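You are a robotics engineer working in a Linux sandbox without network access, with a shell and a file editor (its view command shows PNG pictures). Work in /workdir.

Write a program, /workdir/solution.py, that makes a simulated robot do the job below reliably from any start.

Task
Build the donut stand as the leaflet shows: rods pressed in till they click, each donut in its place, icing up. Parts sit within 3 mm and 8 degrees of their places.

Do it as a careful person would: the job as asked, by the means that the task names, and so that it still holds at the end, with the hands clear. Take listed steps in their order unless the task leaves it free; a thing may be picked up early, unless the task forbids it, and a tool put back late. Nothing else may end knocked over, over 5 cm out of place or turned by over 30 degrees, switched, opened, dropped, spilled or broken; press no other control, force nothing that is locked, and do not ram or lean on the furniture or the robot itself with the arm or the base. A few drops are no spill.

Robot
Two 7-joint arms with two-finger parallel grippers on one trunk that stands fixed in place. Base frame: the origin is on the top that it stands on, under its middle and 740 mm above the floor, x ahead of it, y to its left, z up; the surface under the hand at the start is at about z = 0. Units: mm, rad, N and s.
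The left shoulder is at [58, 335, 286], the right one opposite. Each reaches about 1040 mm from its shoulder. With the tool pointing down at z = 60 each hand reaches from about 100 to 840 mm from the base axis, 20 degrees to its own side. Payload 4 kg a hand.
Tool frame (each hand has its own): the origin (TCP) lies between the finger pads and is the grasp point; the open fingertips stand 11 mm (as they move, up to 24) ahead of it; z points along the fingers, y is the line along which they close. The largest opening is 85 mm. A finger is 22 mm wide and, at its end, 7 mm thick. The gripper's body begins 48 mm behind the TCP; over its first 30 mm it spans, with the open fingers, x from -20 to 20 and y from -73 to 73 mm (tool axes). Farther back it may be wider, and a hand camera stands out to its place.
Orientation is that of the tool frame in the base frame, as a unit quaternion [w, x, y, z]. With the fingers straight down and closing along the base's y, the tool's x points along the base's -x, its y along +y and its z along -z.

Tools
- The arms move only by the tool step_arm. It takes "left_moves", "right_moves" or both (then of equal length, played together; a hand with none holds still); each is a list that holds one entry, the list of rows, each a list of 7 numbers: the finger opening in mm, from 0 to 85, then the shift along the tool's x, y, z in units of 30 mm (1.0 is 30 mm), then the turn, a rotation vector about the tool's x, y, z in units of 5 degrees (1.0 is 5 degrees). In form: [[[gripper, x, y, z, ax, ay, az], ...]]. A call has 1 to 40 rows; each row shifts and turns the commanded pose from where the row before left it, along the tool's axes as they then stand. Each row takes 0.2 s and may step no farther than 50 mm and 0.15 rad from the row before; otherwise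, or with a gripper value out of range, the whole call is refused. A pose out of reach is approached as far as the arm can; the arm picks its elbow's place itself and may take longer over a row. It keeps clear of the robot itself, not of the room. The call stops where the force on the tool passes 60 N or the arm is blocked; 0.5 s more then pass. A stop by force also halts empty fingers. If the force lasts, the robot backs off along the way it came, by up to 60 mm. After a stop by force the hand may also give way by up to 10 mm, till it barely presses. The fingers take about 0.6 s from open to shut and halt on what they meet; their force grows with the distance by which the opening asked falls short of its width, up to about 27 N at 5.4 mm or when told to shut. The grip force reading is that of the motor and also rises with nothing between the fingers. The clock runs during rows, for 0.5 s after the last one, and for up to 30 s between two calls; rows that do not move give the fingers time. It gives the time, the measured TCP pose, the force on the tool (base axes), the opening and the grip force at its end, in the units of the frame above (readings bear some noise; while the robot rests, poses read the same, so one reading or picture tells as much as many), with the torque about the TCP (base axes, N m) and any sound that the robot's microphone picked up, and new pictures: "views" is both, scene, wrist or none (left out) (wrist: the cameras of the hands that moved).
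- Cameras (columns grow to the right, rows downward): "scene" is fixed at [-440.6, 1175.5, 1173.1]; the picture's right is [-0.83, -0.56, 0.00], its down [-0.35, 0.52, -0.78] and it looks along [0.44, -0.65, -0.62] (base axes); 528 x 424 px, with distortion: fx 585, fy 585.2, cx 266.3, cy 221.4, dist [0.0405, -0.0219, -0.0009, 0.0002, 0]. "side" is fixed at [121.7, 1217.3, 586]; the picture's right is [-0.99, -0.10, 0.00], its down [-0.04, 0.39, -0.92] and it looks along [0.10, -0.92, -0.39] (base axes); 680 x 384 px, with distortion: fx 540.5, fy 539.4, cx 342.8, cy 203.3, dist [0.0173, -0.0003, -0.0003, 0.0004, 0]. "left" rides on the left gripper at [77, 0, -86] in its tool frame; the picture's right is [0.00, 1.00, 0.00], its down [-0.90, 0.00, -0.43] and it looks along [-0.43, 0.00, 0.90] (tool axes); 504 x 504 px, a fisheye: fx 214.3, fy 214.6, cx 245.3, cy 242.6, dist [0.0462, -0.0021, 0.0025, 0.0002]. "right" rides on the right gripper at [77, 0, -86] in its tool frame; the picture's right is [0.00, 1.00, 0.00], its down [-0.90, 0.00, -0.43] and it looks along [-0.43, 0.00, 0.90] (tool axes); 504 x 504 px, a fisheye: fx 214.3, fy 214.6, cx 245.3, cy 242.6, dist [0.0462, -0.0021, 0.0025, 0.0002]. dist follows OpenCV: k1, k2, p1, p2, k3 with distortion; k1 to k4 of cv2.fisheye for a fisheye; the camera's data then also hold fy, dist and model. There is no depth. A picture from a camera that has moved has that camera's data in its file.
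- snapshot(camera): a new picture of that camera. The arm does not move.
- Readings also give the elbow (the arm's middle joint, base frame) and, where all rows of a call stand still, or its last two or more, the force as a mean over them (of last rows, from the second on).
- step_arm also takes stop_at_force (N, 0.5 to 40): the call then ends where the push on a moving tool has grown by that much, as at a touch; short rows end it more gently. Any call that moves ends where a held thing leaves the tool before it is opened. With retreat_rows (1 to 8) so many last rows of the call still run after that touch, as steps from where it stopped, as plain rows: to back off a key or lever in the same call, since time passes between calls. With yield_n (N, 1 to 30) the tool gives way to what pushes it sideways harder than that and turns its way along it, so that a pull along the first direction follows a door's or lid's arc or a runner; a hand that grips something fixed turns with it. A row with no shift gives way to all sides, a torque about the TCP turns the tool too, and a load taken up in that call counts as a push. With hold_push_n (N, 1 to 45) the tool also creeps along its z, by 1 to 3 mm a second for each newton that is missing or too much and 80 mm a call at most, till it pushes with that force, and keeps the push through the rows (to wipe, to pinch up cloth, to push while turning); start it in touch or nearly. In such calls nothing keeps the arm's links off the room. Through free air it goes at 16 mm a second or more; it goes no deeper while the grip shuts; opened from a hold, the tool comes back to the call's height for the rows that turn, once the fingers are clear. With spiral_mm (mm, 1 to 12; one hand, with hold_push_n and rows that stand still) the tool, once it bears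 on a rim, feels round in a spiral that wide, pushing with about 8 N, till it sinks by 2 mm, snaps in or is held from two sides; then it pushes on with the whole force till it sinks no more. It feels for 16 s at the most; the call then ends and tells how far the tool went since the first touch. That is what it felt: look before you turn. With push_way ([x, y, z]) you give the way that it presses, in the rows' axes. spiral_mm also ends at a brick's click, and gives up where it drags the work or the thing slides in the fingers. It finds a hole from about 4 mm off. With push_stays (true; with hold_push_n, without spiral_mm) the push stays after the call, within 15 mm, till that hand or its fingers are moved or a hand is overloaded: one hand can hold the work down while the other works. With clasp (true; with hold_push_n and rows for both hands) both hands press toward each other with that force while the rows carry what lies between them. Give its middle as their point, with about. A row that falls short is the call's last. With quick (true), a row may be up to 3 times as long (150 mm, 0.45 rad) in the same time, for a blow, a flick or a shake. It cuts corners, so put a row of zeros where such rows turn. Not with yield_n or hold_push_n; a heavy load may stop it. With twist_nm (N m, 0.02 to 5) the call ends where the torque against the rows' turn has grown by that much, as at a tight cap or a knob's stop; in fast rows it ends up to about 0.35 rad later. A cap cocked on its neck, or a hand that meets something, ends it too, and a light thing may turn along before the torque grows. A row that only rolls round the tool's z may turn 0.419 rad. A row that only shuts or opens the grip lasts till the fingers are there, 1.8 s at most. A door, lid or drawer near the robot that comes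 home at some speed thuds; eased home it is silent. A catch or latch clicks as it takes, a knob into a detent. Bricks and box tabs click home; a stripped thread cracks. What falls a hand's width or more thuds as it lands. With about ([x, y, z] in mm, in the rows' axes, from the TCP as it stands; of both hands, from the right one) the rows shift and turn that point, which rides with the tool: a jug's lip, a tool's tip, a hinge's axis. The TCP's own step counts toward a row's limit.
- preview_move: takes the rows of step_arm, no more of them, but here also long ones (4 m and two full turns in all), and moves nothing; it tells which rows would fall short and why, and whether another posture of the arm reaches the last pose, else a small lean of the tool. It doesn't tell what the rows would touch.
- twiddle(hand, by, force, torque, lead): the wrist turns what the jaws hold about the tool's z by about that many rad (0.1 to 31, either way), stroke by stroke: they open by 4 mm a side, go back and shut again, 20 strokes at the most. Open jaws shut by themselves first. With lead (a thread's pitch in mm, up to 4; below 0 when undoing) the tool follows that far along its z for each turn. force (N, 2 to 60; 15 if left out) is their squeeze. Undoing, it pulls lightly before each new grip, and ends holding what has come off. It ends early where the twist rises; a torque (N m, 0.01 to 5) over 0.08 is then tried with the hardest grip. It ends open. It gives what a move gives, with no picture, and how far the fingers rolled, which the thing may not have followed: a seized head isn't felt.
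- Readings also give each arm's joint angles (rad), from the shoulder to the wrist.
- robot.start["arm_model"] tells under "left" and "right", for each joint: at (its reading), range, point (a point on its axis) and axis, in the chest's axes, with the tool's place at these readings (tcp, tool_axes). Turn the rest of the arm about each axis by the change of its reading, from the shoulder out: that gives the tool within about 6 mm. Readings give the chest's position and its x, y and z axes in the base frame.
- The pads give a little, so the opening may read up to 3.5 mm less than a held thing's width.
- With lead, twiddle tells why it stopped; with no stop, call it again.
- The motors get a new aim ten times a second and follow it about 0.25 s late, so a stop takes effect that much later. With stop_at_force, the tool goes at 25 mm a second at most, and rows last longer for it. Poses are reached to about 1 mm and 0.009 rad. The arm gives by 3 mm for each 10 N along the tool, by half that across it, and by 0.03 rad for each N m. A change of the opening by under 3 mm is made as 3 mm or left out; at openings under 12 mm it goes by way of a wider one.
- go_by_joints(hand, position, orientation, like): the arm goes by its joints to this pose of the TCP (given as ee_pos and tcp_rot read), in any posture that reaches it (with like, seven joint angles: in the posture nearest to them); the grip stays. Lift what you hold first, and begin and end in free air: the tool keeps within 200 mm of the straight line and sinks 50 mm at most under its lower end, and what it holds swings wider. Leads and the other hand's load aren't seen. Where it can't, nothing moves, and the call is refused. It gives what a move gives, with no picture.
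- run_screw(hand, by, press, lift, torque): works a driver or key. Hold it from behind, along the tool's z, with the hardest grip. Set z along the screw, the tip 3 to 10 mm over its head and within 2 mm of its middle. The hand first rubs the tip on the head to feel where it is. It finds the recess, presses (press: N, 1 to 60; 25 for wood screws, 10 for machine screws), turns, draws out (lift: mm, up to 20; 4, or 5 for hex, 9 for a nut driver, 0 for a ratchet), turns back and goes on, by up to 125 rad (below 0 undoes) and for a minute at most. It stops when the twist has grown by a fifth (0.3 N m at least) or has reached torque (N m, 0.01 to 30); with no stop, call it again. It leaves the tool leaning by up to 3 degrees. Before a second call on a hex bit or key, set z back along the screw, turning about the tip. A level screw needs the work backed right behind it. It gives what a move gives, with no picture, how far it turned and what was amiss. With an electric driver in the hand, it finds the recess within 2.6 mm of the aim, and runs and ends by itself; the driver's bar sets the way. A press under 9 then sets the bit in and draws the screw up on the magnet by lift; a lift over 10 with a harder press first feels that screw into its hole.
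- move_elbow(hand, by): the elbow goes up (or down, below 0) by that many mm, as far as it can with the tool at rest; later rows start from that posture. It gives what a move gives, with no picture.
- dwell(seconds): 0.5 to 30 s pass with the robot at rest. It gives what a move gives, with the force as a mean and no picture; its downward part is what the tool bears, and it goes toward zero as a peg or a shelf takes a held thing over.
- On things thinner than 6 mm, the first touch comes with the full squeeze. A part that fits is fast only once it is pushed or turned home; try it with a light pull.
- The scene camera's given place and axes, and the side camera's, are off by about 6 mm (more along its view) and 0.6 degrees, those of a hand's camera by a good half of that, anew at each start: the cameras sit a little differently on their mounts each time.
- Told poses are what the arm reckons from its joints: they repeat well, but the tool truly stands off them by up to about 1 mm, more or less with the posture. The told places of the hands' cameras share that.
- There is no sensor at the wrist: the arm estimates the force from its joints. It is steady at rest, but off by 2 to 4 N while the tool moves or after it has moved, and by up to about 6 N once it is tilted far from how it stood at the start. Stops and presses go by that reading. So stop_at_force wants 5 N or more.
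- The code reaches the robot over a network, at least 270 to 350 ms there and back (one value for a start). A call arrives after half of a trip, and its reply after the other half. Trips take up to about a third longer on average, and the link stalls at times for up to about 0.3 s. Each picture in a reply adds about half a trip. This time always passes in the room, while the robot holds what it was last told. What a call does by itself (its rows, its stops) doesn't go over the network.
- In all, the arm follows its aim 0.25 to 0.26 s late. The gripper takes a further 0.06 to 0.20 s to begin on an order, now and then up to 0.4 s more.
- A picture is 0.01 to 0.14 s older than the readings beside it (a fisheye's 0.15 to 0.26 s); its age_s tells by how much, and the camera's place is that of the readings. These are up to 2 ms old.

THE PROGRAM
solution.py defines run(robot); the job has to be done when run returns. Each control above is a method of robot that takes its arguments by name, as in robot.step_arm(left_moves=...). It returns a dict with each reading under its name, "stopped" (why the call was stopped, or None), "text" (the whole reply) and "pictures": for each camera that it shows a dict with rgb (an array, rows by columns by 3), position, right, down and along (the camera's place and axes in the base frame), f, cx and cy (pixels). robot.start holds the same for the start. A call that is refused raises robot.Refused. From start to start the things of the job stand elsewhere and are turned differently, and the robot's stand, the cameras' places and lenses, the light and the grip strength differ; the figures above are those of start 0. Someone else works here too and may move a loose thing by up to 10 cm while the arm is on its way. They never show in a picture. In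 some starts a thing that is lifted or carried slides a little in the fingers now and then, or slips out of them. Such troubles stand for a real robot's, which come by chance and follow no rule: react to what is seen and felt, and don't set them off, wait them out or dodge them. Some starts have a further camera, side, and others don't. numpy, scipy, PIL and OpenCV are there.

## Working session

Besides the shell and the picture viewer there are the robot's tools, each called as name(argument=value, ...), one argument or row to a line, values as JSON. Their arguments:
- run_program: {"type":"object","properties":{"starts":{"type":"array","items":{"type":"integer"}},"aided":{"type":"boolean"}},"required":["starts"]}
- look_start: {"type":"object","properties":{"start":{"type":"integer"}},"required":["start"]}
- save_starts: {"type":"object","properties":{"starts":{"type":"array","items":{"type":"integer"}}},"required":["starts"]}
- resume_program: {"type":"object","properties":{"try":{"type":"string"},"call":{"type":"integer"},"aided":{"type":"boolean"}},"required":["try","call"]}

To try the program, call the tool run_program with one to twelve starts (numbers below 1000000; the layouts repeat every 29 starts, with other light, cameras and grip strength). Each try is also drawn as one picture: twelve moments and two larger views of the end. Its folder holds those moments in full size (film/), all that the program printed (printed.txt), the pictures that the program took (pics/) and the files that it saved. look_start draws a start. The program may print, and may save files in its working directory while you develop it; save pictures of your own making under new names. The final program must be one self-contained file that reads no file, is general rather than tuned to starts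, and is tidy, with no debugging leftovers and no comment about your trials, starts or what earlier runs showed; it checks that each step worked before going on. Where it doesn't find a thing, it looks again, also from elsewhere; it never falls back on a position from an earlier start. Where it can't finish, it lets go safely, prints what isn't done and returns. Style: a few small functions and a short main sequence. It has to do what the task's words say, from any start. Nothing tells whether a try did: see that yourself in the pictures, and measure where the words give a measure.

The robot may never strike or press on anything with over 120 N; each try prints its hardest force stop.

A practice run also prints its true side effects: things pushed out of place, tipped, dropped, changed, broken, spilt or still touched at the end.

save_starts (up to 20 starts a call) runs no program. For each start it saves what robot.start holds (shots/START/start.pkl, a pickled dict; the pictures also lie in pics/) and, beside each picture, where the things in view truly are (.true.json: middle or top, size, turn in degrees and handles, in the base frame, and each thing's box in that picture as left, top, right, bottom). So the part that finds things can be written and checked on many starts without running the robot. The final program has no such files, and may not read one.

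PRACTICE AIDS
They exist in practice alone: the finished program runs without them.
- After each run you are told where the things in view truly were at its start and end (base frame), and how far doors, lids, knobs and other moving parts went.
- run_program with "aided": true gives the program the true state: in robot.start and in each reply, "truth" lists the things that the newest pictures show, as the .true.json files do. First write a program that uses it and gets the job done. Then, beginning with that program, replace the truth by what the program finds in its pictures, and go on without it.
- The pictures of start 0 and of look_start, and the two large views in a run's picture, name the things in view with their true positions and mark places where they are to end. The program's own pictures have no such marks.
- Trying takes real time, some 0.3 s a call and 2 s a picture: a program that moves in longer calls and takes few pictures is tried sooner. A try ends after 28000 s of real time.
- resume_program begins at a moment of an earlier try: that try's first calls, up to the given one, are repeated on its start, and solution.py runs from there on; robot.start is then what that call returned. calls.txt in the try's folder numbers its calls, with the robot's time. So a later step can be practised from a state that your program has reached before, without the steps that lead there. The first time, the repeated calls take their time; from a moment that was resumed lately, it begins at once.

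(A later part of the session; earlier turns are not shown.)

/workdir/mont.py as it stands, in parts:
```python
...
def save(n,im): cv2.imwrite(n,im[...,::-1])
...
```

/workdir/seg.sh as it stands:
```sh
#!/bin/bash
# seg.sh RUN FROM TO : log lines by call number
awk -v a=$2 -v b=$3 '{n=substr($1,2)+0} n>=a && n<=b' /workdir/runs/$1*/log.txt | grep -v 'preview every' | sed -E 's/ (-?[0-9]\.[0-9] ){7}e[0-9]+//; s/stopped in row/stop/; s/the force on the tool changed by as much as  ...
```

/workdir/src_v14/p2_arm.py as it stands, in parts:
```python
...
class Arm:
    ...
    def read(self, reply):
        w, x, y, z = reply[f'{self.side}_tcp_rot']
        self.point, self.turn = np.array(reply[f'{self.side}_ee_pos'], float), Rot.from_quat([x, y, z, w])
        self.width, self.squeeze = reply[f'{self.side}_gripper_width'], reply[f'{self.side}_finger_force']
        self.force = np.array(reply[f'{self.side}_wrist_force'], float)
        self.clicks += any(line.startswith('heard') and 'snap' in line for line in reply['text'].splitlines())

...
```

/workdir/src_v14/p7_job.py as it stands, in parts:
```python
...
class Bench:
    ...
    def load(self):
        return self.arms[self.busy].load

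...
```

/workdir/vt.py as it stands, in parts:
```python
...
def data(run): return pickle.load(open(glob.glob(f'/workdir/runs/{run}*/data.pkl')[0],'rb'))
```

```bash
cd /workdir; for s in 153 154 157 158; do echo == $s; grep -B14 "do not get together" runs/062_start$s/log.txt | head -16 | sed -E 's/ (-?[0-9]\.[0-9] ){7}e[0-9]+//' | cut -c1-230; done
```

```text
== 153
#195 t444  . step r 333.0 196.8 155.1 F -0.7 -0.4 -1.2 w 7.90 42.70 
#196 t445  . step r 332.7 196.5 271.4 F -2.1 -0.4 -1.4 w 7.90 42.70 
#197 t447  . step r 307.4 146.9 341.8 F 0.1 -0.5 -1.3 w 7.90 42.10 
#198 t448  . step l 149.5 819.9 349.7 F -0.1 -0.4 0.1 w 36.70 0.10 
#199 t448 REFUSED go_by_joints it found no way there; nothing moved
#200 t448  . preview left hand would fall short: row 17, 18, 19, 20, 21 (row 17: the arm would meet the other arm; short by 13.0 mm and 0.052 rad; no clear posture reaches the last pose from here; it does with the tool tu
#201 t448  . preview left hand would fall short: row 18, 19, 20, 21, 22, 23, 24, 25 (row 18: the arm would meet the other arm; short by 30.0 mm and 0.14 rad; no clear posture reaches the last pose from here; it does with 
#202 t454  . go_b l 419.9 279.6 380.3 F 0.9 0.3 0.3 w 36.70 0.00 
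#203 t454 REFUSED go_by_joints it found no way there; nothing moved
#204 t455  . go_b l 420.0 280.0 380.3 F 0.9 0.3 0.3 w 36.70 0.10 
#205 t455  . preview left hand would fall short: row 12 (row 12: the arm would meet the other arm; short by 46.0 mm and 0.0 rad; no clear posture reaches the last pose from here; it does with the tool turned by [-0.524, 0
#206 t455  . preview left hand would fall short: row 19, 20, 21, 22, 23, 24, 25, 26, 27, 28, 29, 30, 31, 32, 33, 34 (row 19: the arm would meet the other arm; short by 6.0 mm and 0.122 rad; no clear posture reaches the la
#207 t457  . go_b l 419.9 280.0 380.3 F 1.0 0.3 0.2 w 36.70 0.00 
#208 t457 REFUSED go_by_joints it found no way there; nothing moved
#208 t457 TROUBLE the hands do not get together
== 154
#192 t431  . step l 360.4 -13.4 154.9 F -0.5 0.6 -1.6 w 7.50 32.10 
#193 t432  . step l 360.5 -13.6 271.6 F 0.6 0.4 -1.5 w 7.50 31.70 
#194 t433  . step l 360.9 -13.3 342.1 F 0.7 0.1 -1.1 w 7.50 31.60 
#195 t435  . step r 150.5 -820.1 350.4 F -1.4 3.4 0.9 w 36.30 0.10 
#196 t435 REFUSED go_by_joints it found no way there; nothing moved
#197 t435  . preview right hand would fall short: row 21 (row 21: the arm would meet the other arm; short by 147.0 mm and 0.0 rad; no clear posture reaches the last pose from here; it does with the tool turned by [0.192, 
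#198 t435  . preview right hand would fall short: row 20, 21, 22, 23, 24, 25 (row 20: the arm would meet the other arm; short by 30.0 mm and 0.14 rad; no clear posture reaches the last pose from here; it does with the too
#199 t441  . go_b r 420.1 -279.6 380.0 F 0.4 2.3 1.3 w 36.30 0.00 
#200 t441 REFUSED go_by_joints it found no way there; nothing moved
#201 t442  . go_b r 420.2 -280.1 380.0 F 0.5 2.3 1.3 w 36.30 0.00 
#202 t442  . preview right hand would fall short: row 12 (row 12: the arm would meet the other arm; short by 141.0 mm and 0.0 rad; no clear posture reaches the last pose from here; it does with the tool turned by [0.192, 
#203 t442  . preview right hand would fall short: row 25, 26, 27, 28, 29, 30, 31, 32, 33, 34 (row 25: the arm would meet the other arm; short by 3.0 mm and 0.07 rad; no clear posture reaches the last pose from here; it do
#204 t444  . go_b r 420.2 -280.1 380.0 F 0.5 2.3 1.4 w 36.30 0.00 
#205 t444 REFUSED go_by_joints it found no way there; nothing moved
#205 t444 TROUBLE the hands do not get together
--
== 157
#254 t583  . step r 183.1 190.3 271.4 F 0.0 0.5 -0.4 w 7.50 34.30 
#255 t584  . step r 182.8 190.5 342.2 F -1.4 1.7 -1.7 w 7.50 34.30 
#256 t586  . step l 150.2 820.3 350.0 F -1.0 1.2 0.8 w 36.80 0.00 
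#257 t586 REFUSED go_by_joints it found no way there; nothing moved
#258 t586  . preview left hand would fall short: row 21 (row 21: the arm would meet the other arm; short by 25.0 mm and 0.0 rad; no clear posture reaches the last pose from here; it does with the tool turned by [-0.192, -
#259 t586  . preview left hand would fall short: row 16, 17, 18, 19, 20, 21, 22, 23, 24, 25 (row 16: the arm would meet the other arm; short by 27.0 mm and 0.122 rad; no clear posture reaches the last pose from here; it d
#260 t592  . go_b l 419.4 279.5 379.8 F 0.2 0.6 -0.8 w 36.50 0.10 
#261 t592 REFUSED go_by_joints it found no way there; nothing moved
#262 t593  . go_b l 419.6 279.8 379.8 F 0.3 0.6 -0.9 w 36.50 0.00 
#263 t593  . preview left hand would fall short: row 12 (row 12: the arm would meet the other arm; short by 26.0 mm and 0.0 rad; no clear posture reaches the last pose from here; it does with the tool turned by [-0.192, -
#264 t593  . preview left hand would fall short: row 19, 20, 21, 22, 23, 24, 25, 26, 27, 28, 29, 30, 31, 32, 33, 34 (row 19: the arm would meet the other arm; short by 5.0 mm and 0.122 rad; no clear posture reaches the la
#265 t595  . go_b l 419.6 279.8 379.9 F 0.2 0.7 -0.8 w 36.50 0.10 
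#266 t599  . go_b l 430.0 90.1 320.0 F 0.1 1.2 0.0 w 36.50 0.20 
#267 t599  . preview left hand would fall short: row 6 (row 6: the arm would meet the other arm; short by 27.0 mm and 0.0 rad; no clear posture reaches the last pose from here; it does with the tool turned by [-0.192, -0.
#267 t599 TROUBLE the hands do not get together
== 158
#472 t1056  . step r 365.8 -92.6 316.3 F -1.8 1.1 -4.2 w 7.60 42.70 
#473 t1058  . step l 150.1 819.9 350.1 F 0.9 -0.5 1.7 w 36.40 0.00 
#474 t1064  . go_b l 429.7 90.1 319.5 F 1.4 -1.4 1.6 w 36.40 0.00 
#475 t1064  . preview left hand would fall short: row 5, 6 (row 5: the arm would meet the other arm; short by 17.0 mm and 0.0 rad; no clear posture reaches the last pose from here; it does with the tool turned by [-0.262, 
#476 t1064  . preview left hand would fall short: row 2 (row 2: the arm would meet the other arm; short by 44.0 mm and 0.0 rad; no clear posture reaches the last pose from here; it does with the tool turned by [-0.262, 0.0
#477 t1069  . go_b l 420.0 279.9 380.1 F -0.5 -0.8 0.4 w 36.40 0.00 
#478 t1073  . go_b l 430.1 89.9 320.3 F 0.0 0.2 1.9 w 36.40 0.10 
#479 t1073  . preview left hand would fall short: row 5, 6 (row 5: the arm would meet the other arm; short by 17.0 mm and 0.0 rad; no clear posture reaches the last pose from here; it does with the tool turned by [-0.262, 
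#480 t1078  . go_b l 419.9 279.8 379.6 F 0.6 -1.2 1.3 w 36.40 0.10 
#481 t1078  . preview left hand would fall short: row 12 (row 12: the arm would meet the other arm; short by 45.0 mm and 0.0 rad; no clear posture reaches the last pose from here; it does with the tool turned by [-0.262, 0
#482 t1078  . preview left hand would fall short: row 26, 27, 28, 29, 30, 31, 32, 33, 34 (row 26: joint 6, 7 at its end (1 is at the shoulder); short by 5.0 mm and 0.105 rad; no clear posture reaches the last pose from her
#483 t1080  . go_b l 420.0 279.6 380.0 F 1.1 -1.2 0.3 w 36.40 0.00 
#484 t1083  . go_b l 429.8 89.8 320.0 F 1.3 -0.7 0.3 w 36.40 0.00 
#485 t1083  . preview left hand would fall short: row 5, 6 (row 5: the arm would meet the other arm; short by 19.0 mm and 0.0 rad; no clear posture reaches the last pose from here; it does with the tool turned by [-0.262, 
#485 t1083 TROUBLE the hands do not get together
--
```

View /workdir/runs/062_start153/film.png

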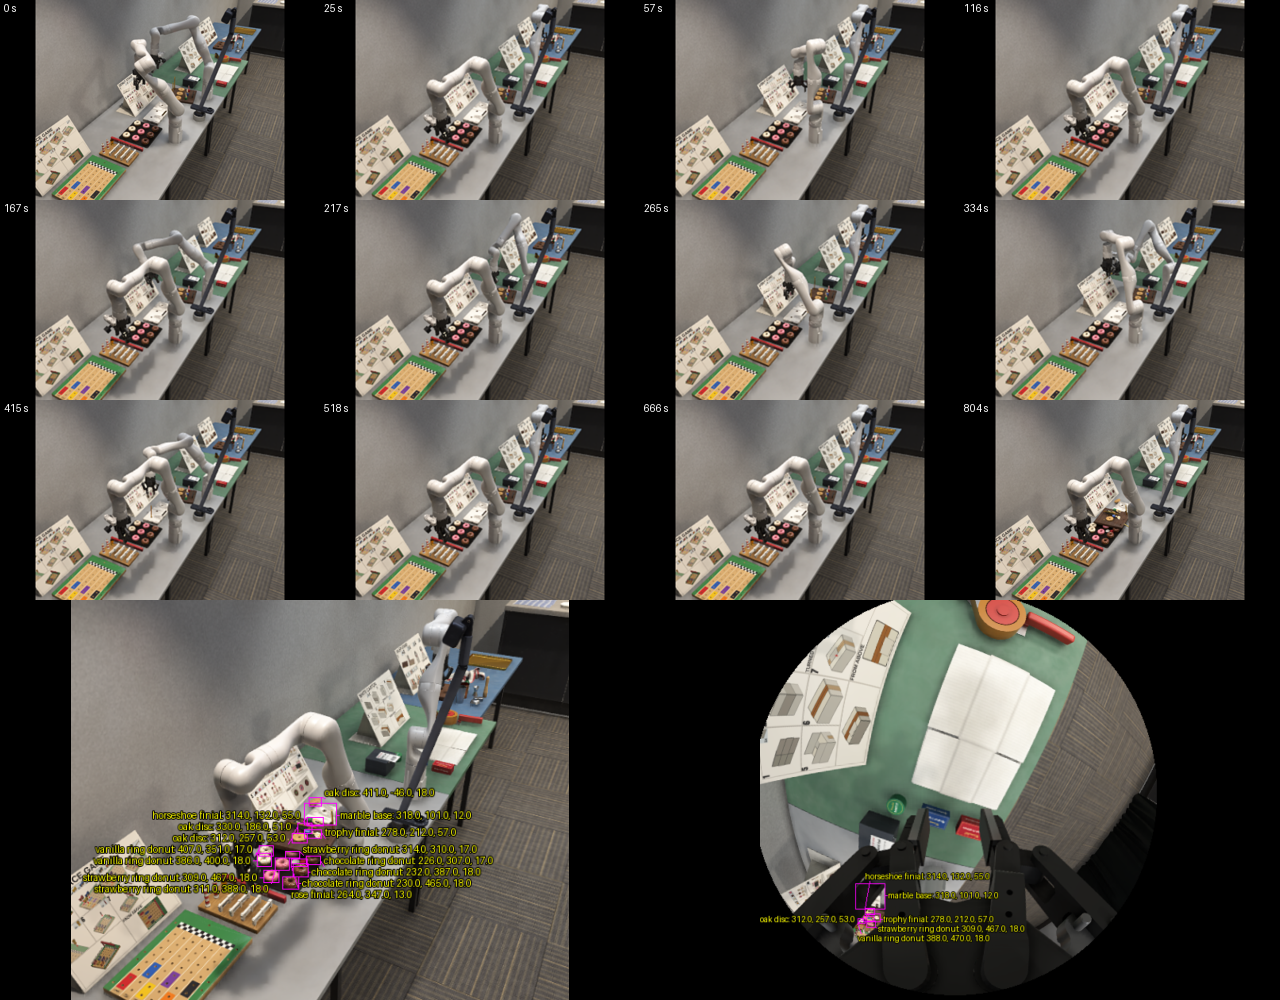

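```bash
cd /workdir && ./seg.sh 062_start153 208 368 200 | grep -v "picture" | awk 'NR<45 || /t(6[5-9]|7|8)[0-9]+ /' | head -130
```

```text
#208 t457 REFUSED go_by_joints it found no way there; nothing moved
#208 t457 TROUBLE the hands do not get together
#209 t462  . go_b l 149.6 820.0 349.9 F 0.5 0.5 0.6 w 36.70 0.10 
#210 t463  . step r 307.2 147.3 341.9 F -0.1 -0.8 -0.9 w 7.90 43.00 
#210 t463 set 0 0.42
#211 t469  . go_b r 345.6 -219.5 341.9 F -1.2 0.0 -0.8 w 7.90 42.60 
#213 t471  . step r 345.6 -219.8 292.4 F -1.3 0.3 0.1 w 7.90 43.20 
#214 t473  . step r 346.5 -219.4 187.6 F -1.8 -1.5 -0.5 w 7.90 42.80 
#215 t473 rack [0.10 -0.09 -0.06] 0.98
#216 t475  . step r 348.5 -234.8 170.0 F -1.5 -0.1 -0.1 w 7.90 42.60 
#217 t481  . step r 349.0 -235.1 142.2 F -1.4 -0.7 0.0 w 7.90 42.40 stop 26: force
#217 t481 touch [-0.45 0.17 -0.00] [-1.40 -0.70 0.00]
#218 t483  . step r 349.0 -235.3 145.9 F -1.6 -0.6 -1.0 w 7.90 42.40 
#219 t484  . step r 345.2 -219.4 153.7 F -0.9 -1.5 -0.7 w 7.90 42.90 
#220 t488  . step r 345.7 -219.8 133.7 F -1.6 -0.2 -0.4 w 7.90 42.90 
#221 t491  . step r 345.3 -219.5 125.8 F -0.8 -0.9 1.1 w 7.90 42.80 stop 9: force
#221 t491 tried [0.00 0.00 0.00] [-0.31 -0.41 -12.40] 17 [-0.80 -0.90 1.10]
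#222 t493  . step r 345.4 -219.5 125.8 F -0.5 -0.9 0.5 w 38.30 0.00 
#223 t494  . step r 345.2 -219.5 140.8 F -1.1 -0.8 -1.3 w 38.30 0.00 
#224 t496  . step r 345.5 -219.3 292.7 F -1.0 0.5 -0.9 w 38.30 0.10 
#225 t497  . step r 344.4 -219.2 341.8 F -0.4 -0.4 -1.1 w 38.30 0.00 
#226 t504  . go_b r 260.4 -470.4 329.5 F -1.3 -1.1 -0.1 w 38.30 0.00 
#228 t511  . go_b r 259.9 -49.4 329.9 F 0.1 -1.4 0.6 w 38.30 0.00 
#230 t518  . go_b r 149.7 -820.1 349.5 F -0.7 -0.6 -0.9 w 38.30 0.00 
#231 t522  . go_b l 260.0 369.8 330.0 F 1.2 -0.5 0.1 w 36.70 0.00 
#232 t522 base [0.24 0.71 0.06] 0.99
#232 t522 rack [0.86 1.15 0.04] 0.94
#232 t522 stock [283.43 -234.36 283.31] 18
#233 t528  . go_b l 149.4 820.1 350.2 F 0.1 -0.3 0.3 w 36.70 0.00 
#234 t531  . go_b r 400.4 -769.4 329.2 F -1.9 -1.3 0.3 w 38.30 0.10 
#236 t535  . go_b r 399.5 -349.6 330.3 F -0.3 -0.1 -0.3 w 38.30 0.10 
#238 t540  . go_b r 149.6 -819.8 349.8 F -0.8 -0.1 0.4 w 38.30 0.00 
#239 t546  . go_b l 399.7 69.9 330.4 F 0.2 1.3 -1.1 w 36.70 0.10 
#240 t546 base [0.24 0.71 0.06] 0.99
#240 t546 rack [0.86 1.15 0.04] 0.94
#240 t546 stock [283.43 -234.36 283.31] 18
#241 t556  . go_b l 149.4 820.0 349.4 F 0.3 0.4 0.1 w 36.70 0.10 
#242 t558  . go_b r 330.3 -619.3 330.6 F -2.0 -0.4 0.0 w 38.90 0.10 
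#244 t564  . go_b r 330.0 -199.9 329.8 F -1.4 -0.7 0.4 w 38.30 0.00 
#246 t569  . go_b r 149.5 -820.3 350.1 F -1.7 -0.8 -0.2 w 38.30 0.00 
#247 t574  . go_b l 330.1 219.5 329.6 F -0.1 1.4 1.3 w 36.70 0.00 
#248 t574 base [1.29 -0.10 -0.13] 0.99
#248 t574 rack [0.74 0.23 0.03] 0.92
#248 t574 stock [283.43 -234.36 283.31] 19
#284 t652  . step r 399.4 -50.8 219.2 F -0.7 -0.7 0.3 w 38.30 0.00 
#285 t653  . step r 399.3 -51.1 289.8 F -0.8 -0.3 -1.5 w 38.30 0.00 
#285 t653 stray medium rod -0.26 [321.09 -42.41 41.64] [0.24 0.91 -0.34] -106.21
#286 t666  . go_b r 149.5 -820.3 349.4 F -0.1 -0.8 -0.3 w 38.30 0.00 
#287 t674  . go_b l 358.0 135.0 290.6 F 0.7 0.9 -1.1 w 36.70 0.10 
#289 t676  . step l 357.9 135.6 134.7 F 0.2 0.2 -0.4 w 36.70 0.00 
#291 t679  . step l 229.9 135.2 134.6 F -0.6 -0.9 -0.9 w 36.70 0.10 
#293 t681  . step l 229.8 7.7 134.6 F -0.2 0.7 -0.4 w 36.70 0.20 
#295 t683  . step l 358.2 7.5 134.7 F -0.6 0.0 -0.3 w 36.70 0.10 
#297 t685  . step l 357.8 7.5 220.2 F 1.2 -0.1 -0.5 w 36.70 0.10 
#298 t687  . step l 357.6 7.7 289.8 F -0.1 -0.7 0.0 w 36.70 0.10 
#298 t687 stray medium rod 0.08 [279.29 104.02 45.42] [0.47 0.16 0.87] 81.79
#298 t687 take medium rod left 0 8 220 0.59
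#299 t693  . step l 357.5 7.7 289.4 F 0.0 -0.7 0.0 w 36.70 0.10 
#300 t698  . go_b l 318.9 -168.9 302.9 F -0.1 0.1 -1.2 w 36.70 0.00 
#302 t699  . step l 345.9 -220.3 253.6 F 0.3 0.6 0.0 w 36.70 0.00 
#303 t701  . step l 345.7 -219.8 157.7 F -1.4 0.8 0.3 w 36.70 0.10 
#304 t701 rack [0.47 -1.94 -0.22] 1.00
#305 t701 lean 0.83 [11.09 12.48 0.00]
#306 t703  . step l 345.2 -219.8 157.5 F -0.1 0.3 -0.1 w 36.70 0.00 
#307 t704  . step l 359.3 -208.9 146.0 F -0.2 1.0 7.3 w 38.30 0.70 
#308 t706  . step l 356.7 -210.0 126.0 F -0.1 0.1 0.3 w 38.00 0.20 
#309 t708  . step l 353.4 -213.4 85.6 F 0.7 -0.5 0.8 w 38.00 0.20 
#310 t710  . step l 352.8 -213.5 86.2 F -1.5 -0.5 1.5 w 7.90 42.20 
#311 t712  . dwel l 352.8 -213.5 86.2 F -1.5 -0.5 1.5 w 7.90 43.20 
#311 t712 grip 7.90 43.20 [-0.41 0.45 -0.06]
#312 t713  . step l 355.9 -210.4 111.0 F 0.2 0.6 -8.9 w 7.90 42.90 
#313 t715  . step l 355.0 -210.9 253.1 F -0.6 0.3 -8.8 w 7.60 43.00 
#314 t716  . step l 319.4 -168.4 302.8 F 0.7 -0.7 -9.3 w 7.60 42.60 
#314 t716 set 100 0.49
#315 t716 REFUSED go_by_joints it found no way there; nothing moved
#317 t721  . step l 332.8 196.8 303.0 F -0.1 0.9 -7.5 w 7.60 42.80 
#319 t723  . step l 332.7 196.3 232.1 F -0.2 0.7 0.7 w 7.60 42.90 heard: thud
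#320 t725  . step l 332.6 197.7 161.2 F 1.6 -0.3 0.7 w 7.60 42.70 
#321 t725 base [0.24 -1.17 -0.24] 0.58
#322 t727  . step l 332.9 197.0 161.3 F 0.4 -0.2 1.0 w 7.60 42.40 
#323 t728  . step l 331.4 210.9 135.5 F 0.3 -0.4 -1.1 w 7.60 42.90 
#324 t730  . step l 331.8 210.3 130.4 F 0.3 -0.5 2.0 w 7.60 42.90 stop 8: force
#324 t730 touch [0.21 -0.28 23.46] [0.30 -0.50 2.00]
#325 t732  . step l 331.6 211.2 133.2 F 0.9 -0.4 -0.9 w 7.60 42.60 
#326 t732 foot [-5.44 2.10 -0.00] 0.13
#327 t733  . step l 333.7 195.7 134.9 F 0.6 1.2 -0.1 w 7.60 42.80 
#328 t736  . step l 334.7 195.8 125.3 F 0.4 0.3 -0.3 w 7.60 42.50 
#329 t739  . step l 334.6 196.0 115.6 F -0.5 -0.2 0.3 w 7.60 42.90 stop 12: force
#329 t739 tried [0.00 0.00 0.00] [0.08 0.35 -14.80] 19.00 [-0.50 -0.20 0.30]
#330 t740  . step l 334.9 196.2 114.9 F 0.5 0.8 5.8 w 7.60 42.80 
#331 t741  . step l 336.3 196.2 112.9 F 1.6 1.6 7.9 w 7.60 42.70 
#332 t742  . step l 337.3 196.2 110.6 F 2.0 1.6 10.4 w 7.60 43.00 
#333 t743  . step l 338.3 195.9 108.3 F 3.4 1.7 12.0 w 7.60 42.50 
#334 t744  . step l 337.4 195.4 104.3 F 3.1 0.1 8.3 w 7.60 42.50 
#335 t745  . step l 337.3 195.3 101.1 F 3.4 0.3 8.0 w 7.60 42.90 
#336 t746  . step l 336.9 195.2 98.6 F 2.5 1.0 9.0 w 7.60 43.50 
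#337 t747  . step l 336.1 195.4 97.0 F -0.5 1.1 15.7 w 7.60 42.70 
#338 t748  . step l 336.5 195.5 94.6 F 1.2 2.9 15.5 w 7.60 43.30 
#339 t749  . step l 337.8 195.5 91.8 F 2.4 3.2 14.6 w 7.60 42.50 
#340 t750  . step l 338.4 195.5 88.0 F 5.0 0.3 13.7 w 7.60 42.60 
#341 t751  . step l 338.4 195.0 86.7 F 3.7 -0.1 18.4 w 7.60 42.40 
#342 t752  . step l 338.4 194.9 86.4 F 1.9 1.8 26.6 w 7.60 43.00 
#343 t753  . step l 338.6 195.0 85.9 F 0.7 2.7 34.8 w 7.60 42.50 
#344 t754  . step l 338.5 195.0 85.7 F -0.1 3.2 40.1 w 7.60 42.80 
#345 t756  . step l 338.5 195.1 85.4 F -0.7 2.6 47.4 w 7.60 43.10 
#346 t756  . step l 338.3 195.3 85.3 F -2.3 5.0 55.8 w 7.60 42.40 
#346 t756 pressed [338.30 195.30 85.30] [-2.30 5.00 55.80]
#347 t758  . step l 338.7 194.8 87.2 F 0.7 -2.3 6.5 w 7.60 43.10 
#348 t760  . step l 338.7 194.8 87.7 F 1.2 -0.9 0.2 w 38.30 0.00 
#349 t762  . step l 338.3 194.9 100.5 F 0.8 1.1 -0.3 w 38.30 0.00 
#350 t763  . step l 338.1 195.0 232.3 F 0.2 -0.3 -1.2 w 38.30 0.00 
#351 t763 base [-0.39 -0.31 0.03] 0.61
#352 t766  . step l 338.2 194.9 231.9 F 0.2 -0.4 -1.3 w 38.30 0.20 
#353 t767  . step l 332.0 197.0 303.5 F -0.6 -0.3 -0.6 w 38.30 0.10 
#353 t767 TROUBLE it did not click
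#354 t768  . step l 332.1 196.8 302.8 F 0.0 -0.1 -0.5 w 38.30 0.00 
#354 t768 take medium rod left 0 8 0 0.37
#355 t770  . step l 332.1 196.8 302.9 F 0.0 -0.2 -0.6 w 38.30 0.10 
#356 t782  . go_b l 332.8 196.0 341.7 F -1.5 0.6 0.5 w 38.30 0.10 
#358 t784  . step l 333.3 196.0 271.2 F 0.3 0.5 0.7 w 38.30 0.10 
#359 t785  . step l 333.3 196.0 271.0 F 0.9 0.5 -0.2 w 38.30 0.00 
#360 t786  . step l 333.1 196.0 184.0 F 0.0 0.2 0.8 w 38.30 0.00 
#361 t788  . step l 333.0 195.6 169.7 F -0.6 1.3 -0.7 w 38.30 0.10 
#362 t790  . step l 333.3 195.8 129.3 F -0.2 -0.2 0.8 w 38.30 0.10 
#363 t792  . step l 333.4 195.7 129.4 F -0.2 -0.2 0.8 w 0.00 30.60 
#364 t794  . dwel l 333.4 195.7 129.4 F -0.2 -0.2 0.8 w 0.00 30.30 
#364 t794 grip 0.00 30.30 [-0.02 0.02 -0.44]
#365 t796  . step l 333.4 195.7 129.4 F -0.2 -0.2 0.8 w 38.00 0.00 
#365 t796 TROUBLE the fingers missed it
#366 t797  . step l 333.5 195.3 219.6 F 0.3 0.5 -0.4 w 38.00 0.00 
```

```bash
cd /workdir && cat src/p4*.py; python3 - <<'EOF'
import pickle,numpy as np
from PIL import Image
D=pickle.load(open('/workdir/runs/062_start153/data.pkl','rb'))
ds=[d for d in D if d['n'] in (304,305)]
im=Image.new('RGB',(1008,504))
for k,d in enumerate(ds[:2]): im.paste(Image.fromarray(d['pic']['rgb']),(504*k,0))
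im=im.crop((0,0,1008,504)); im.save('/workdir/v/l153.png')
Image.fromarray(ds[-1]['pic']['rgb']).crop((140,130,350,340)).resize((840,840),Image.BICUBIC).save('/workdir/v/l153b.png')
EOF
```

```text
# ---------------------------------------------------------------- finding things by colour

# log red/green, log blue/green, least and most brightness
COLOURS = {
    'strawberry': (0.5, 0.13, 90, 300), 'vanilla': (0.06, -0.12, 110, 300), 'chocolate': (0.41, -0.21, 40, 190),
    'dough': (0.36, -0.53, 90, 300), 'disc': (0.23, -0.38, 105, 300), 'rack': (0.2, -0.14, 35, 135),
    'rose': (0.88, 0.08, 40, 300), 'horseshoe': (-0.48, -0.34, 35, 300), 'trophy': (-0.25, 0.49, 40, 300),
}


def field(x0, x1, y0, y1, pitch=6):
    xs, ys = (np.linspace(a, b, int((b - a) / pitch) + 1) for a, b in ((x0, x1), (y0, y1)))
    return np.array([(x, y, 0) for x in xs for y in ys])


def border(x0, x1, y0, y1, pitch=6):
    points = field(x0, x1, y0, y1, pitch)
    return points[np.isin(points[:, 0], (x0, x1)) | np.isin(points[:, 1], (y0, y1))]


def likeness(rgb, name, light=1.0):
    """How much each pixel looks like the named thing in such light, 0 to 1; glare may have paled its colour."""
    *hue, least, most = COLOURS[name]
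    logs, bright, hue = np.log(rgb + 3), rgb.max(-1), np.array(hue)
    colour = logs[..., ::2] - logs[..., 1:2]
    depth = np.clip(colour @ hue / (hue @ hue), np.interp(bright, [225, 265], [1, 0.65]), 1.3)
    off = np.linalg.norm(colour - depth[..., None] * hue, axis=-1) / (0.055 + 0.13 * np.linalg.norm(hue))
    return np.clip(1.6 - off, 0, 1) * np.clip(np.minimum(bright / light - least, most - bright) / 20, 0, 1)


def search(picture, layers, marks, middle, reach, yaws=(0,), cell=3.0):
    """Scores a pattern of marks (points, layer, weight) at all places; gives places, scores and yaws."""
    half = int(max(np.linalg.norm(points, axis=1).max() for points, _, _ in marks) / cell) + 2
    places, rgb, seen = picture.plan(middle, (round(reach / cell) + half) * cell, cell)
    maps = np.dstack(layers(rgb, seen)).astype(np.float32)
    scores = []
    for yaw in yaws:
        kernel = np.zeros((2 * half + 1, 2 * half + 1, maps.shape[2]), np.float32)
        for points, layer, weight in marks:
            x, y, _ = (spin(yaw).apply(points) / cell + half).round().astype(int).T
            np.add.at(kernel, (y, x, layer), weight / len(points))
        scores.append(cv2.matchTemplate(maps, kernel, cv2.TM_CCORR))
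    places = places[half:-half, half:-half]
    on_bench = (places[..., 0] > 40) & (places[..., 0] < 500)
    return places, np.max(scores, 0) * on_bench, np.array(yaws)[np.argmax(scores, 0)]


def best_frame(places, scores, yaws):
    best = np.unravel_index(scores.argmax(), scores.shape)
    return scores[best], np.array([*places[best][:2], yaws[best]], float)


def spot_base(picture, middle, reach, yaws=range(0, 360, 3)):
    """A white slab with three dark bushes and a dark slot; gives a score and its frame."""
    bushes = np.vstack([circle(3, 6) + [*bush, 0] for bush in BUSHES.values()])
    marks = [(field(-135, 135, -35, 55, 15), 0, 0.5), (border(-138, 138, -62, 61), 0, 1.0),
             (border(-153, 153, -76, 76), 0, -0.6), (field(-34, 34, -54, -48, 3), 0, -0.5), (bushes, 0, -0.4)]
    return best_frame(*search(picture, lambda rgb, seen: [np.where(seen, np.minimum(rgb[..., 2] / 210, 1), 0.6)],
                              marks, np.array([*middle[:2], BASE_TOP]), reach, yaws))


def spot_rack(picture, middle, reach, yaws=range(0, 360, 4)):
    """A dark wooden board, at first with three oak discs across it; gives a score and its frame."""
    discs = np.vstack([circle(16, 10) + [x, 0, 0] for x in (-75, 0, 75)])
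    marks = [(field(-95, 95, -130, 78, 15), 0, 0.5), (border(-98, 98, -134, 81), 0, 0.5),
             (border(-112, 112, -148, 95), 0, -0.5), (discs, 1, 0.5)]
    return best_frame(*search(picture, lambda rgb, seen: [likeness(rgb, 'rack') * seen, likeness(rgb, 'disc') * seen],
                              marks, np.array([*middle[:2], RACK_TOP + 3]), reach, yaws))


def spot_rings(picture, name, middle, reach):
    """The discs, or donuts of one icing, whose tops lie at the middle's height; gives scores and places."""
    def scored(light):
        return search(picture, lambda rgb, seen: [np.where(seen, likeness(cv2.medianBlur(rgb, 5), name, light), 0.2)],
                      marks, middle, reach, cell=1.5)

    body = np.vstack([circle(radius, 36) for radius in (11, 15, 19, 22, 24)])
    marks = [(body, 0, 1.0), (np.vstack([circle(30, 36), circle(34, 36)]), 0, -1.0), (circle(1.5, 4), 0, -0.25)]
    (places, *_), maps, _ = zip(*(scored(light) for light in (1, 0.6, 0.35)))
    scores = cv2.GaussianBlur(np.max(maps, 0), (0, 0), 1)
    peaks = (scores == cv2.dilate(scores, np.ones((35, 35)))) & (scores > 0.3)
    return sorted(zip(scores[peaks], places[peaks]), key=lambda found: -found[0])


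def brass(rgb):
    return np.clip(2 * np.log((rgb[..., 0] + rgb[..., 1] + 10) / (2 * rgb[..., 2] + 10)) - 0.8, 0, 1)


def spot_rod_end(picture, end, is_top):
    """An end of an upright rod, which may glare; gives a score and its place."""
    def layers(rgb, seen):
        return [np.where(seen, np.maximum(brass(rgb), np.clip((rgb[..., 1] - 215) / 30, 0, 0.8)), 0.2)]

    tip, out = circle(1, 16)[circle(1, 16)[:, 0] > 0], (end - picture.pose()[0]) * (1 if is_top else -1)
    sides = np.vstack([field(-16, 0, y, y, 1) for y in (-5.5, 5.5)])
    marks = [(field(-16, 0, -2.5, 2.5, 1), 0, 0.65), (sides, 0, -0.65), (2.5 * tip, 0, 0.35), (5.5 * tip, 0, -0.35)]
    score, frame = best_frame(*search(picture, layers, marks, end, 22, bearing_of(out) + np.arange(-30, 31, 10), 0.7))
    return score, np.array([*frame[:2], end[2]]) + unit(out * [1, 1, 0]) * is_top
```

View /workdir/v/l153b.png

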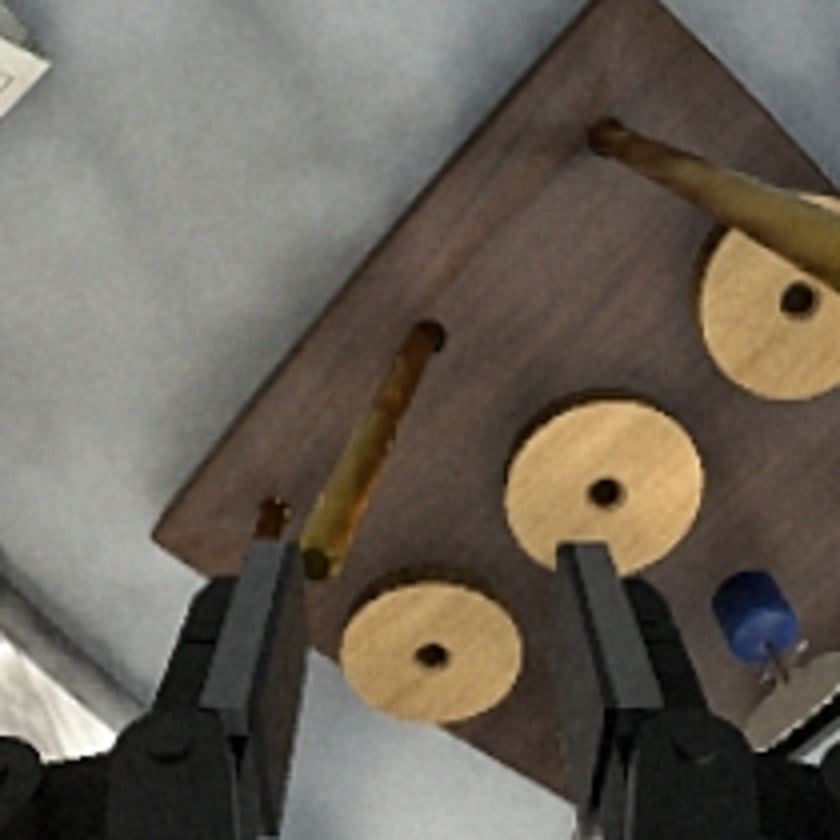

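```bash
cd /workdir && for s in 152 157; do echo == $s; grep "FORCED\|stray\|TROUBLE\|take\|lean" runs/062_start$s/log.txt | cut -c1-160 | head -24; done; echo == 156;  grep "FORCED\|stray\|TROUBLE\|take\|lean\|tried\|foot\|touch\|passed\|felt\|grip" runs/062_start156/log.txt | cut -c1-160 | awk '/short rod/{on=1} on' | head -90
python3 - <<'EOF'
import glob,re,numpy as np
v=[]
for f in glob.glob('/workdir/runs/0[4-6]*/log.txt'):
    L=open(f).read().split('\n')
    for i,l in enumerate(L[:-2]):
        if re.match(r'#\d+ t\d+ grip ',l) and ' F ' in L[i-1] and ' F ' in L[i+1]:
            a,b=(float(x.split(' F ')[1].split()[2]) for x in (L[i-1],L[i+1])); v.append((b-a,b,f[14:26],l.split()[0]))
v.sort(); print(len(v),v[:10]); print(np.percentile([x[0] for x in v],[1,5,50,95,99]))
EOF
```

```text
== 152
#65 t190 take medium rod right 0 8 320 0.66
#83 t222 FORCED [301.50 -155.60 308.00]
#83 t222 TROUBLE forced drop
#104 t274 stray medium rod -0.09 [296.80 -219.43 5.77] [-0.31 0.18 0.94] 36.03
#116 t294 stray medium rod -0.08 [288.90 -132.04 50.13] [-0.26 0.47 0.85] -168.01
#128 t314 stray medium rod 0.21 [304.04 -158.12 55.19] [0.01 -0.00 1.00] -99.87
#128 t314 take medium rod right 0 8 320 0.66
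#135 t330 lean 0.24 [-15.54 -9.64 0.00]
#135 t330 TROUBLE it does not stand where it was sought
#157 t384 stray medium rod 0.04 [306.65 -158.25 34.24] [0.02 0.00 -1.00] -74.70
#169 t404 stray medium rod -0.10 [292.35 -137.03 46.15] [0.25 -0.50 -0.83] -106.16
#180 t432 stray medium rod -0.18 [202.04 -272.03 9.29] [-0.34 -0.92 -0.18] -27.77
#191 t459 stray medium rod -0.18 [393.41 -300.91 22.02] [-0.20 -0.22 -0.96] 91.53
#191 t459 take medium rod right 0 8 60 0.42
#197 t474 lean 0.16 [-3.44 -20.93 0.00]
#197 t474 TROUBLE it does not stand where it was sought
#219 t529 stray medium rod 0.06 [303.82 -158.81 40.67] [0.01 0.00 1.00] 177.30
#231 t548 stray medium rod 0.01 [304.65 -157.83 26.09] [-0.02 0.03 -1.00] -71.96
#243 t577 stray medium rod -0.13 [216.36 -211.83 -2.13] [0.25 -0.24 0.94] 119.03
#255 t598 stray medium rod -0.09 [200.47 -54.00 -2.79] [0.28 0.32 0.91] -31.00
#255 t598 take medium rod right 0 8 220 0.66
#262 t620 lean 0.27 [-8.78 17.03 0.00]
#262 t620 TROUBLE it does not stand where it was sought
#292 t704 stray medium rod -0.10 [312.80 -221.95 -4.03] [0.36 -0.18 -0.92] -35.35
== 157
#65 t190 take medium rod right 0 8 320 0.69
#83 t224 FORCED [332.20 -193.80 307.30]
#83 t224 TROUBLE forced drop
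#104 t279 stray medium rod 0.13 [381.15 -139.33 0.60] [0.96 0.29 0.02] 106.68
#116 t299 stray medium rod 0.03 [353.93 -147.74 5.06] [0.95 0.29 -0.07] 62.36
#116 t299 take medium rod right 0 8 40 0.69
#123 t319 lean 0.19 [-19.93 -10.73 0.00]
#123 t319 TROUBLE it does not stand where it was sought
#145 t374 stray medium rod 0.27 [406.51 -131.91 3.73] [0.96 0.28 -0.04] 104.29
#145 t374 take medium rod right 90 8 180 0.61
#241 t564 TROUBLE it did not click
#242 t566 take medium rod right 0 8 260 0.47
#267 t599 TROUBLE the hands do not get together
#312 t719 stray medium rod -0.20 [319.72 -176.26 33.75] [0.29 0.36 0.88] 120.20
#325 t749 stray medium rod -0.09 [179.45 191.35 14.49] [-0.41 0.36 -0.84] -14.58
#325 t749 take medium rod right 10 8 220 0.41
#332 t775 lean 0.08 [9.08 22.40 0.00]
#332 t775 TROUBLE it does not stand where it was sought
== 156
#340 t751 take short rod left 0 8 80 0.49
#352 t770 grip 8.10 35.30 [0.06 -0.27 0.90]
#358 t778 FORCED [313.10 -154.10 281.70]
#358 t778 TROUBLE forced drop
#380 t833 stray short rod 0.32 [378.79 -65.11 3.73] [0.67 0.74 -0.01] 137.24
#380 t833 take short rod right 90 8 180 0.66
#393 t860 grip 8.10 34.90 [0.10 0.30 -0.18]
#406 t887 felt end -0.42 34.30
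#411 t897 passed 8.10 34.50 [3.00 1.60 -9.50] [-0.60 1.20 1.30]
#424 t933 touch [0.28 -0.14 1.06] [1.20 2.20 -0.80]
#426 t934 foot [-5.90 0.20 0.00] 0.42
#428 t938 tried [0.00 0.00 0.00] [0.29 0.51 -0.10] 19.00 [1.60 0.60 -1.10]
#431 t942 tried [0.00 0.00 0.00] [0.20 0.40 -0.00] 19.00 [1.80 1.00 -1.30]
#434 t947 tried [-1.30 0.00 0.00] [-0.87 0.09 -0.20] 19.00 [1.70 2.70 0.20]
#437 t951 tried [1.30 0.00 0.00] [1.50 0.44 -0.00] 19.00 [0.40 2.60 -0.70]
#440 t956 tried [0.00 -1.30 0.00] [0.45 -0.98 0.20] 19.00 [0.00 1.80 -0.30]
#443 t960 tried [0.00 1.30 0.00] [1.02 1.78 -0.20] 19.00 [0.80 1.20 -1.00]
#446 t964 tried [-1.30 -1.30 0.00] [-1.49 -0.81 -0.10] 19.00 [-0.20 2.00 -1.60]
#449 t969 tried [-1.30 1.30 0.00] [-1.13 1.33 -0.10] 19.00 [1.70 3.40 0.40]
#452 t973 tried [1.30 -1.30 0.00] [1.40 -0.61 -0.20] 19.00 [2.10 1.80 -1.10]
#455 t978 tried [1.30 1.30 0.00] [1.28 1.49 -0.30] 19.00 [1.50 0.90 -1.20]
#458 t982 tried [-2.60 0.00 0.00] [-2.23 0.31 -0.10] 19.00 [1.10 1.00 -0.20]
#461 t986 tried [2.60 0.00 0.00] [2.51 0.31 -0.30] 19.00 [0.70 0.10 -1.90]
#464 t990 tried [-2.60 -1.30 0.00] [-3.20 -2.08 -0.20] 19.00 [0.20 2.60 -2.00]
#467 t995 tried [-2.60 1.30 0.00] [-2.95 1.55 -0.40] 19.00 [1.10 1.30 -1.10]
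#470 t999 tried [2.60 -1.30 0.00] [2.93 -1.83 -0.10] 19.00 [0.30 1.80 0.80]
#473 t1003 tried [2.60 1.30 0.00] [2.09 1.40 -0.40] 19.00 [0.40 0.20 -0.50]
#476 t1008 tried [0.00 -2.60 0.00] [0.20 -2.75 -0.30] 19.00 [0.10 1.80 0.20]
#479 t1012 tried [0.00 2.60 0.00] [-0.19 3.05 -0.40] 19.00 [1.20 1.80 0.70]
#482 t1016 tried [-1.30 -2.60 0.00] [-1.44 -2.21 -0.40] 19.00 [0.80 0.90 -1.00]
#485 t1021 tried [-1.30 2.60 0.00] [-0.63 2.29 -0.50] 19.00 [0.70 1.90 -0.50]
#488 t1025 tried [1.30 -2.60 0.00] [1.12 -2.86 -0.30] 19.00 [1.60 2.30 0.40]
#491 t1029 tried [1.30 2.60 0.00] [1.49 3.21 -0.30] 19.00 [0.30 0.10 -0.50]
#492 t1030 TROUBLE it does not go in
#501 t1052 touch [0.08 0.03 -0.30] [0.00 1.40 0.40]
#504 t1057 tried [0.00 0.00 0.00] [0.37 -0.91 3.90] 17 [0.40 2.70 -0.80]
#507 t1062 tried [0.00 0.00 0.00] [0.44 0.30 4.10] 17 [-0.10 1.30 -1.00]
#510 t1067 tried [-1.30 0.00 0.00] [-1.48 -0.09 3.80] 17 [1.20 1.90 -2.30]
#513 t1071 tried [1.30 0.00 0.00] [1.15 0.14 3.80] 17 [2.50 1.70 0.30]
#516 t1076 tried [0.00 -1.30 0.00] [0.16 -1.74 3.70] 17 [2.10 3.40 -1.90]
#519 t1080 tried [0.00 1.30 0.00] [-0.53 1.43 3.70] 17 [-0.50 1.10 0.00]
#522 t1085 tried [-1.30 -1.30 0.00] [-1.21 -1.06 3.80] 17 [-0.10 1.40 0.70]
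#525 t1090 tried [-1.30 1.30 0.00] [-1.75 1.28 3.80] 17 [1.40 1.60 -1.30]
#528 t1095 tried [1.30 -1.30 0.00] [2.04 -1.34 3.60] 17 [0.80 1.50 -1.00]
#531 t1099 tried [1.30 1.30 0.00] [0.96 1.46 3.90] 17 [1.10 2.80 -0.40]
#534 t1104 tried [-2.60 0.00 0.00] [-2.55 0.01 3.80] 17 [2.70 1.90 -2.40]
#537 t1108 tried [2.60 0.00 0.00] [2.02 -0.17 3.70] 17 [1.30 0.40 0.40]
#540 t1113 tried [-2.60 -1.30 0.00] [-2.44 -0.77 3.60] 17 [1.20 0.60 0.10]
#543 t1117 tried [-2.60 1.30 0.00] [-2.42 1.34 3.50] 17 [0.80 0.00 -1.10]
#546 t1122 tried [2.60 -1.30 0.00] [2.44 -1.83 3.60] 17 [1.00 0.70 0.30]
#549 t1126 tried [2.60 1.30 0.00] [3.56 1.39 3.70] 17 [0.90 3.30 -1.50]
#552 t1131 tried [0.00 -2.60 0.00] [0.09 -2.41 3.80] 17 [1.40 2.00 -1.10]
#555 t1135 tried [0.00 2.60 0.00] [-0.01 3.45 3.50] 17 [1.90 0.90 0.70]
#558 t1140 tried [-1.30 -2.60 0.00] [-1.27 -2.50 3.80] 17 [0.90 1.50 -1.60]
#561 t1145 tried [-1.30 2.60 0.00] [-1.66 2.71 3.60] 17 [-0.30 2.40 0.50]
#564 t1149 tried [1.30 -2.60 0.00] [1.85 -2.80 3.70] 17 [1.70 0.70 1.20]
#567 t1154 tried [1.30 2.60 0.00] [1.16 2.61 3.60] 17 [1.30 1.00 0.90]
#568 t1155 TROUBLE again it does not go in
#594 t1217 stray short rod 0.22 [347.33 -261.08 44.72] [0.03 -0.00 -1.00] -47.10
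#606 t1245 stray short rod -0.26 [204.46 162.10 27.69] [-0.16 0.30 -0.94] 32.87
#618 t1269 stray short rod -0.12 [309.39 40.38 7.71] [-0.28 -0.23 0.93] -36.32
#618 t1269 take short rod right 0 8 320 0.48
#625 t1296 lean 0.24 [9.39 -16.91 0.00]
#625 t1296 TROUBLE it does not stand where it was sought
#647 t1347 stray short rod 0.39 [346.53 -261.75 63.54] [0.02 -0.01 -1.00] -25.05
#659 t1377 stray short rod -0.25 [208.87 155.19 46.91] [-0.05 0.25 -0.97] 164.49
#671 t1397 stray short rod -0.16 [359.85 287.84 26.68] [0.25 0.35 0.91] 175.76
#683 t1420 stray short rod -0.07 [315.42 28.36 55.41] [0.22 -0.22 0.95] 11.16
#683 t1420 take short rod left 10 8 80 0.47
#690 t1433 lean 0.93 [7.22 1.00 0.00]
#694 t1440 TROUBLE the fingers met something
#725 t1524 stray short rod 0.20 [347.62 -262.12 36.99] [0.01 0.01 -1.00] 115.44
#737 t1551 stray short rod 0.44 [347.16 -260.88 68.49] [-0.00 0.01 1.00] 154.10
#749 t1569 stray short rod 0.46 [347.34 -260.61 67.66] [0.01 0.01 -1.00] 122.03
#749 t1569 take short rod right 0 8 320 0.48
#755 t1591 lean 0.36 [8.69 -16.91 0.00]
#755 t1591 TROUBLE it does not stand where it was sought
747 [(-23.5, -0.9, '053_start121', '#2609'), (-22.2, -2.0, '053_start121', '#2496'), (-20.9, -0.2, '049_start113', '#1030'), (-19.1, -3.0, '057_start137', '#1123'), (-15.9, -1.3, '057_start144', '#1111'), (-15.9, 0.4, '057_start144', '#1338'), (-13.5, -1.2, '057_start139', '#1087'), (-12.3, 4.2, '057_start139', '#1124'), (-12.1, -4.5, '057_start137', '#1159'), (-11.1, 0.5, '049_start113', '#1066')]
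[-12.208  -5.2    -1.7     0.2     0.9  ]
```

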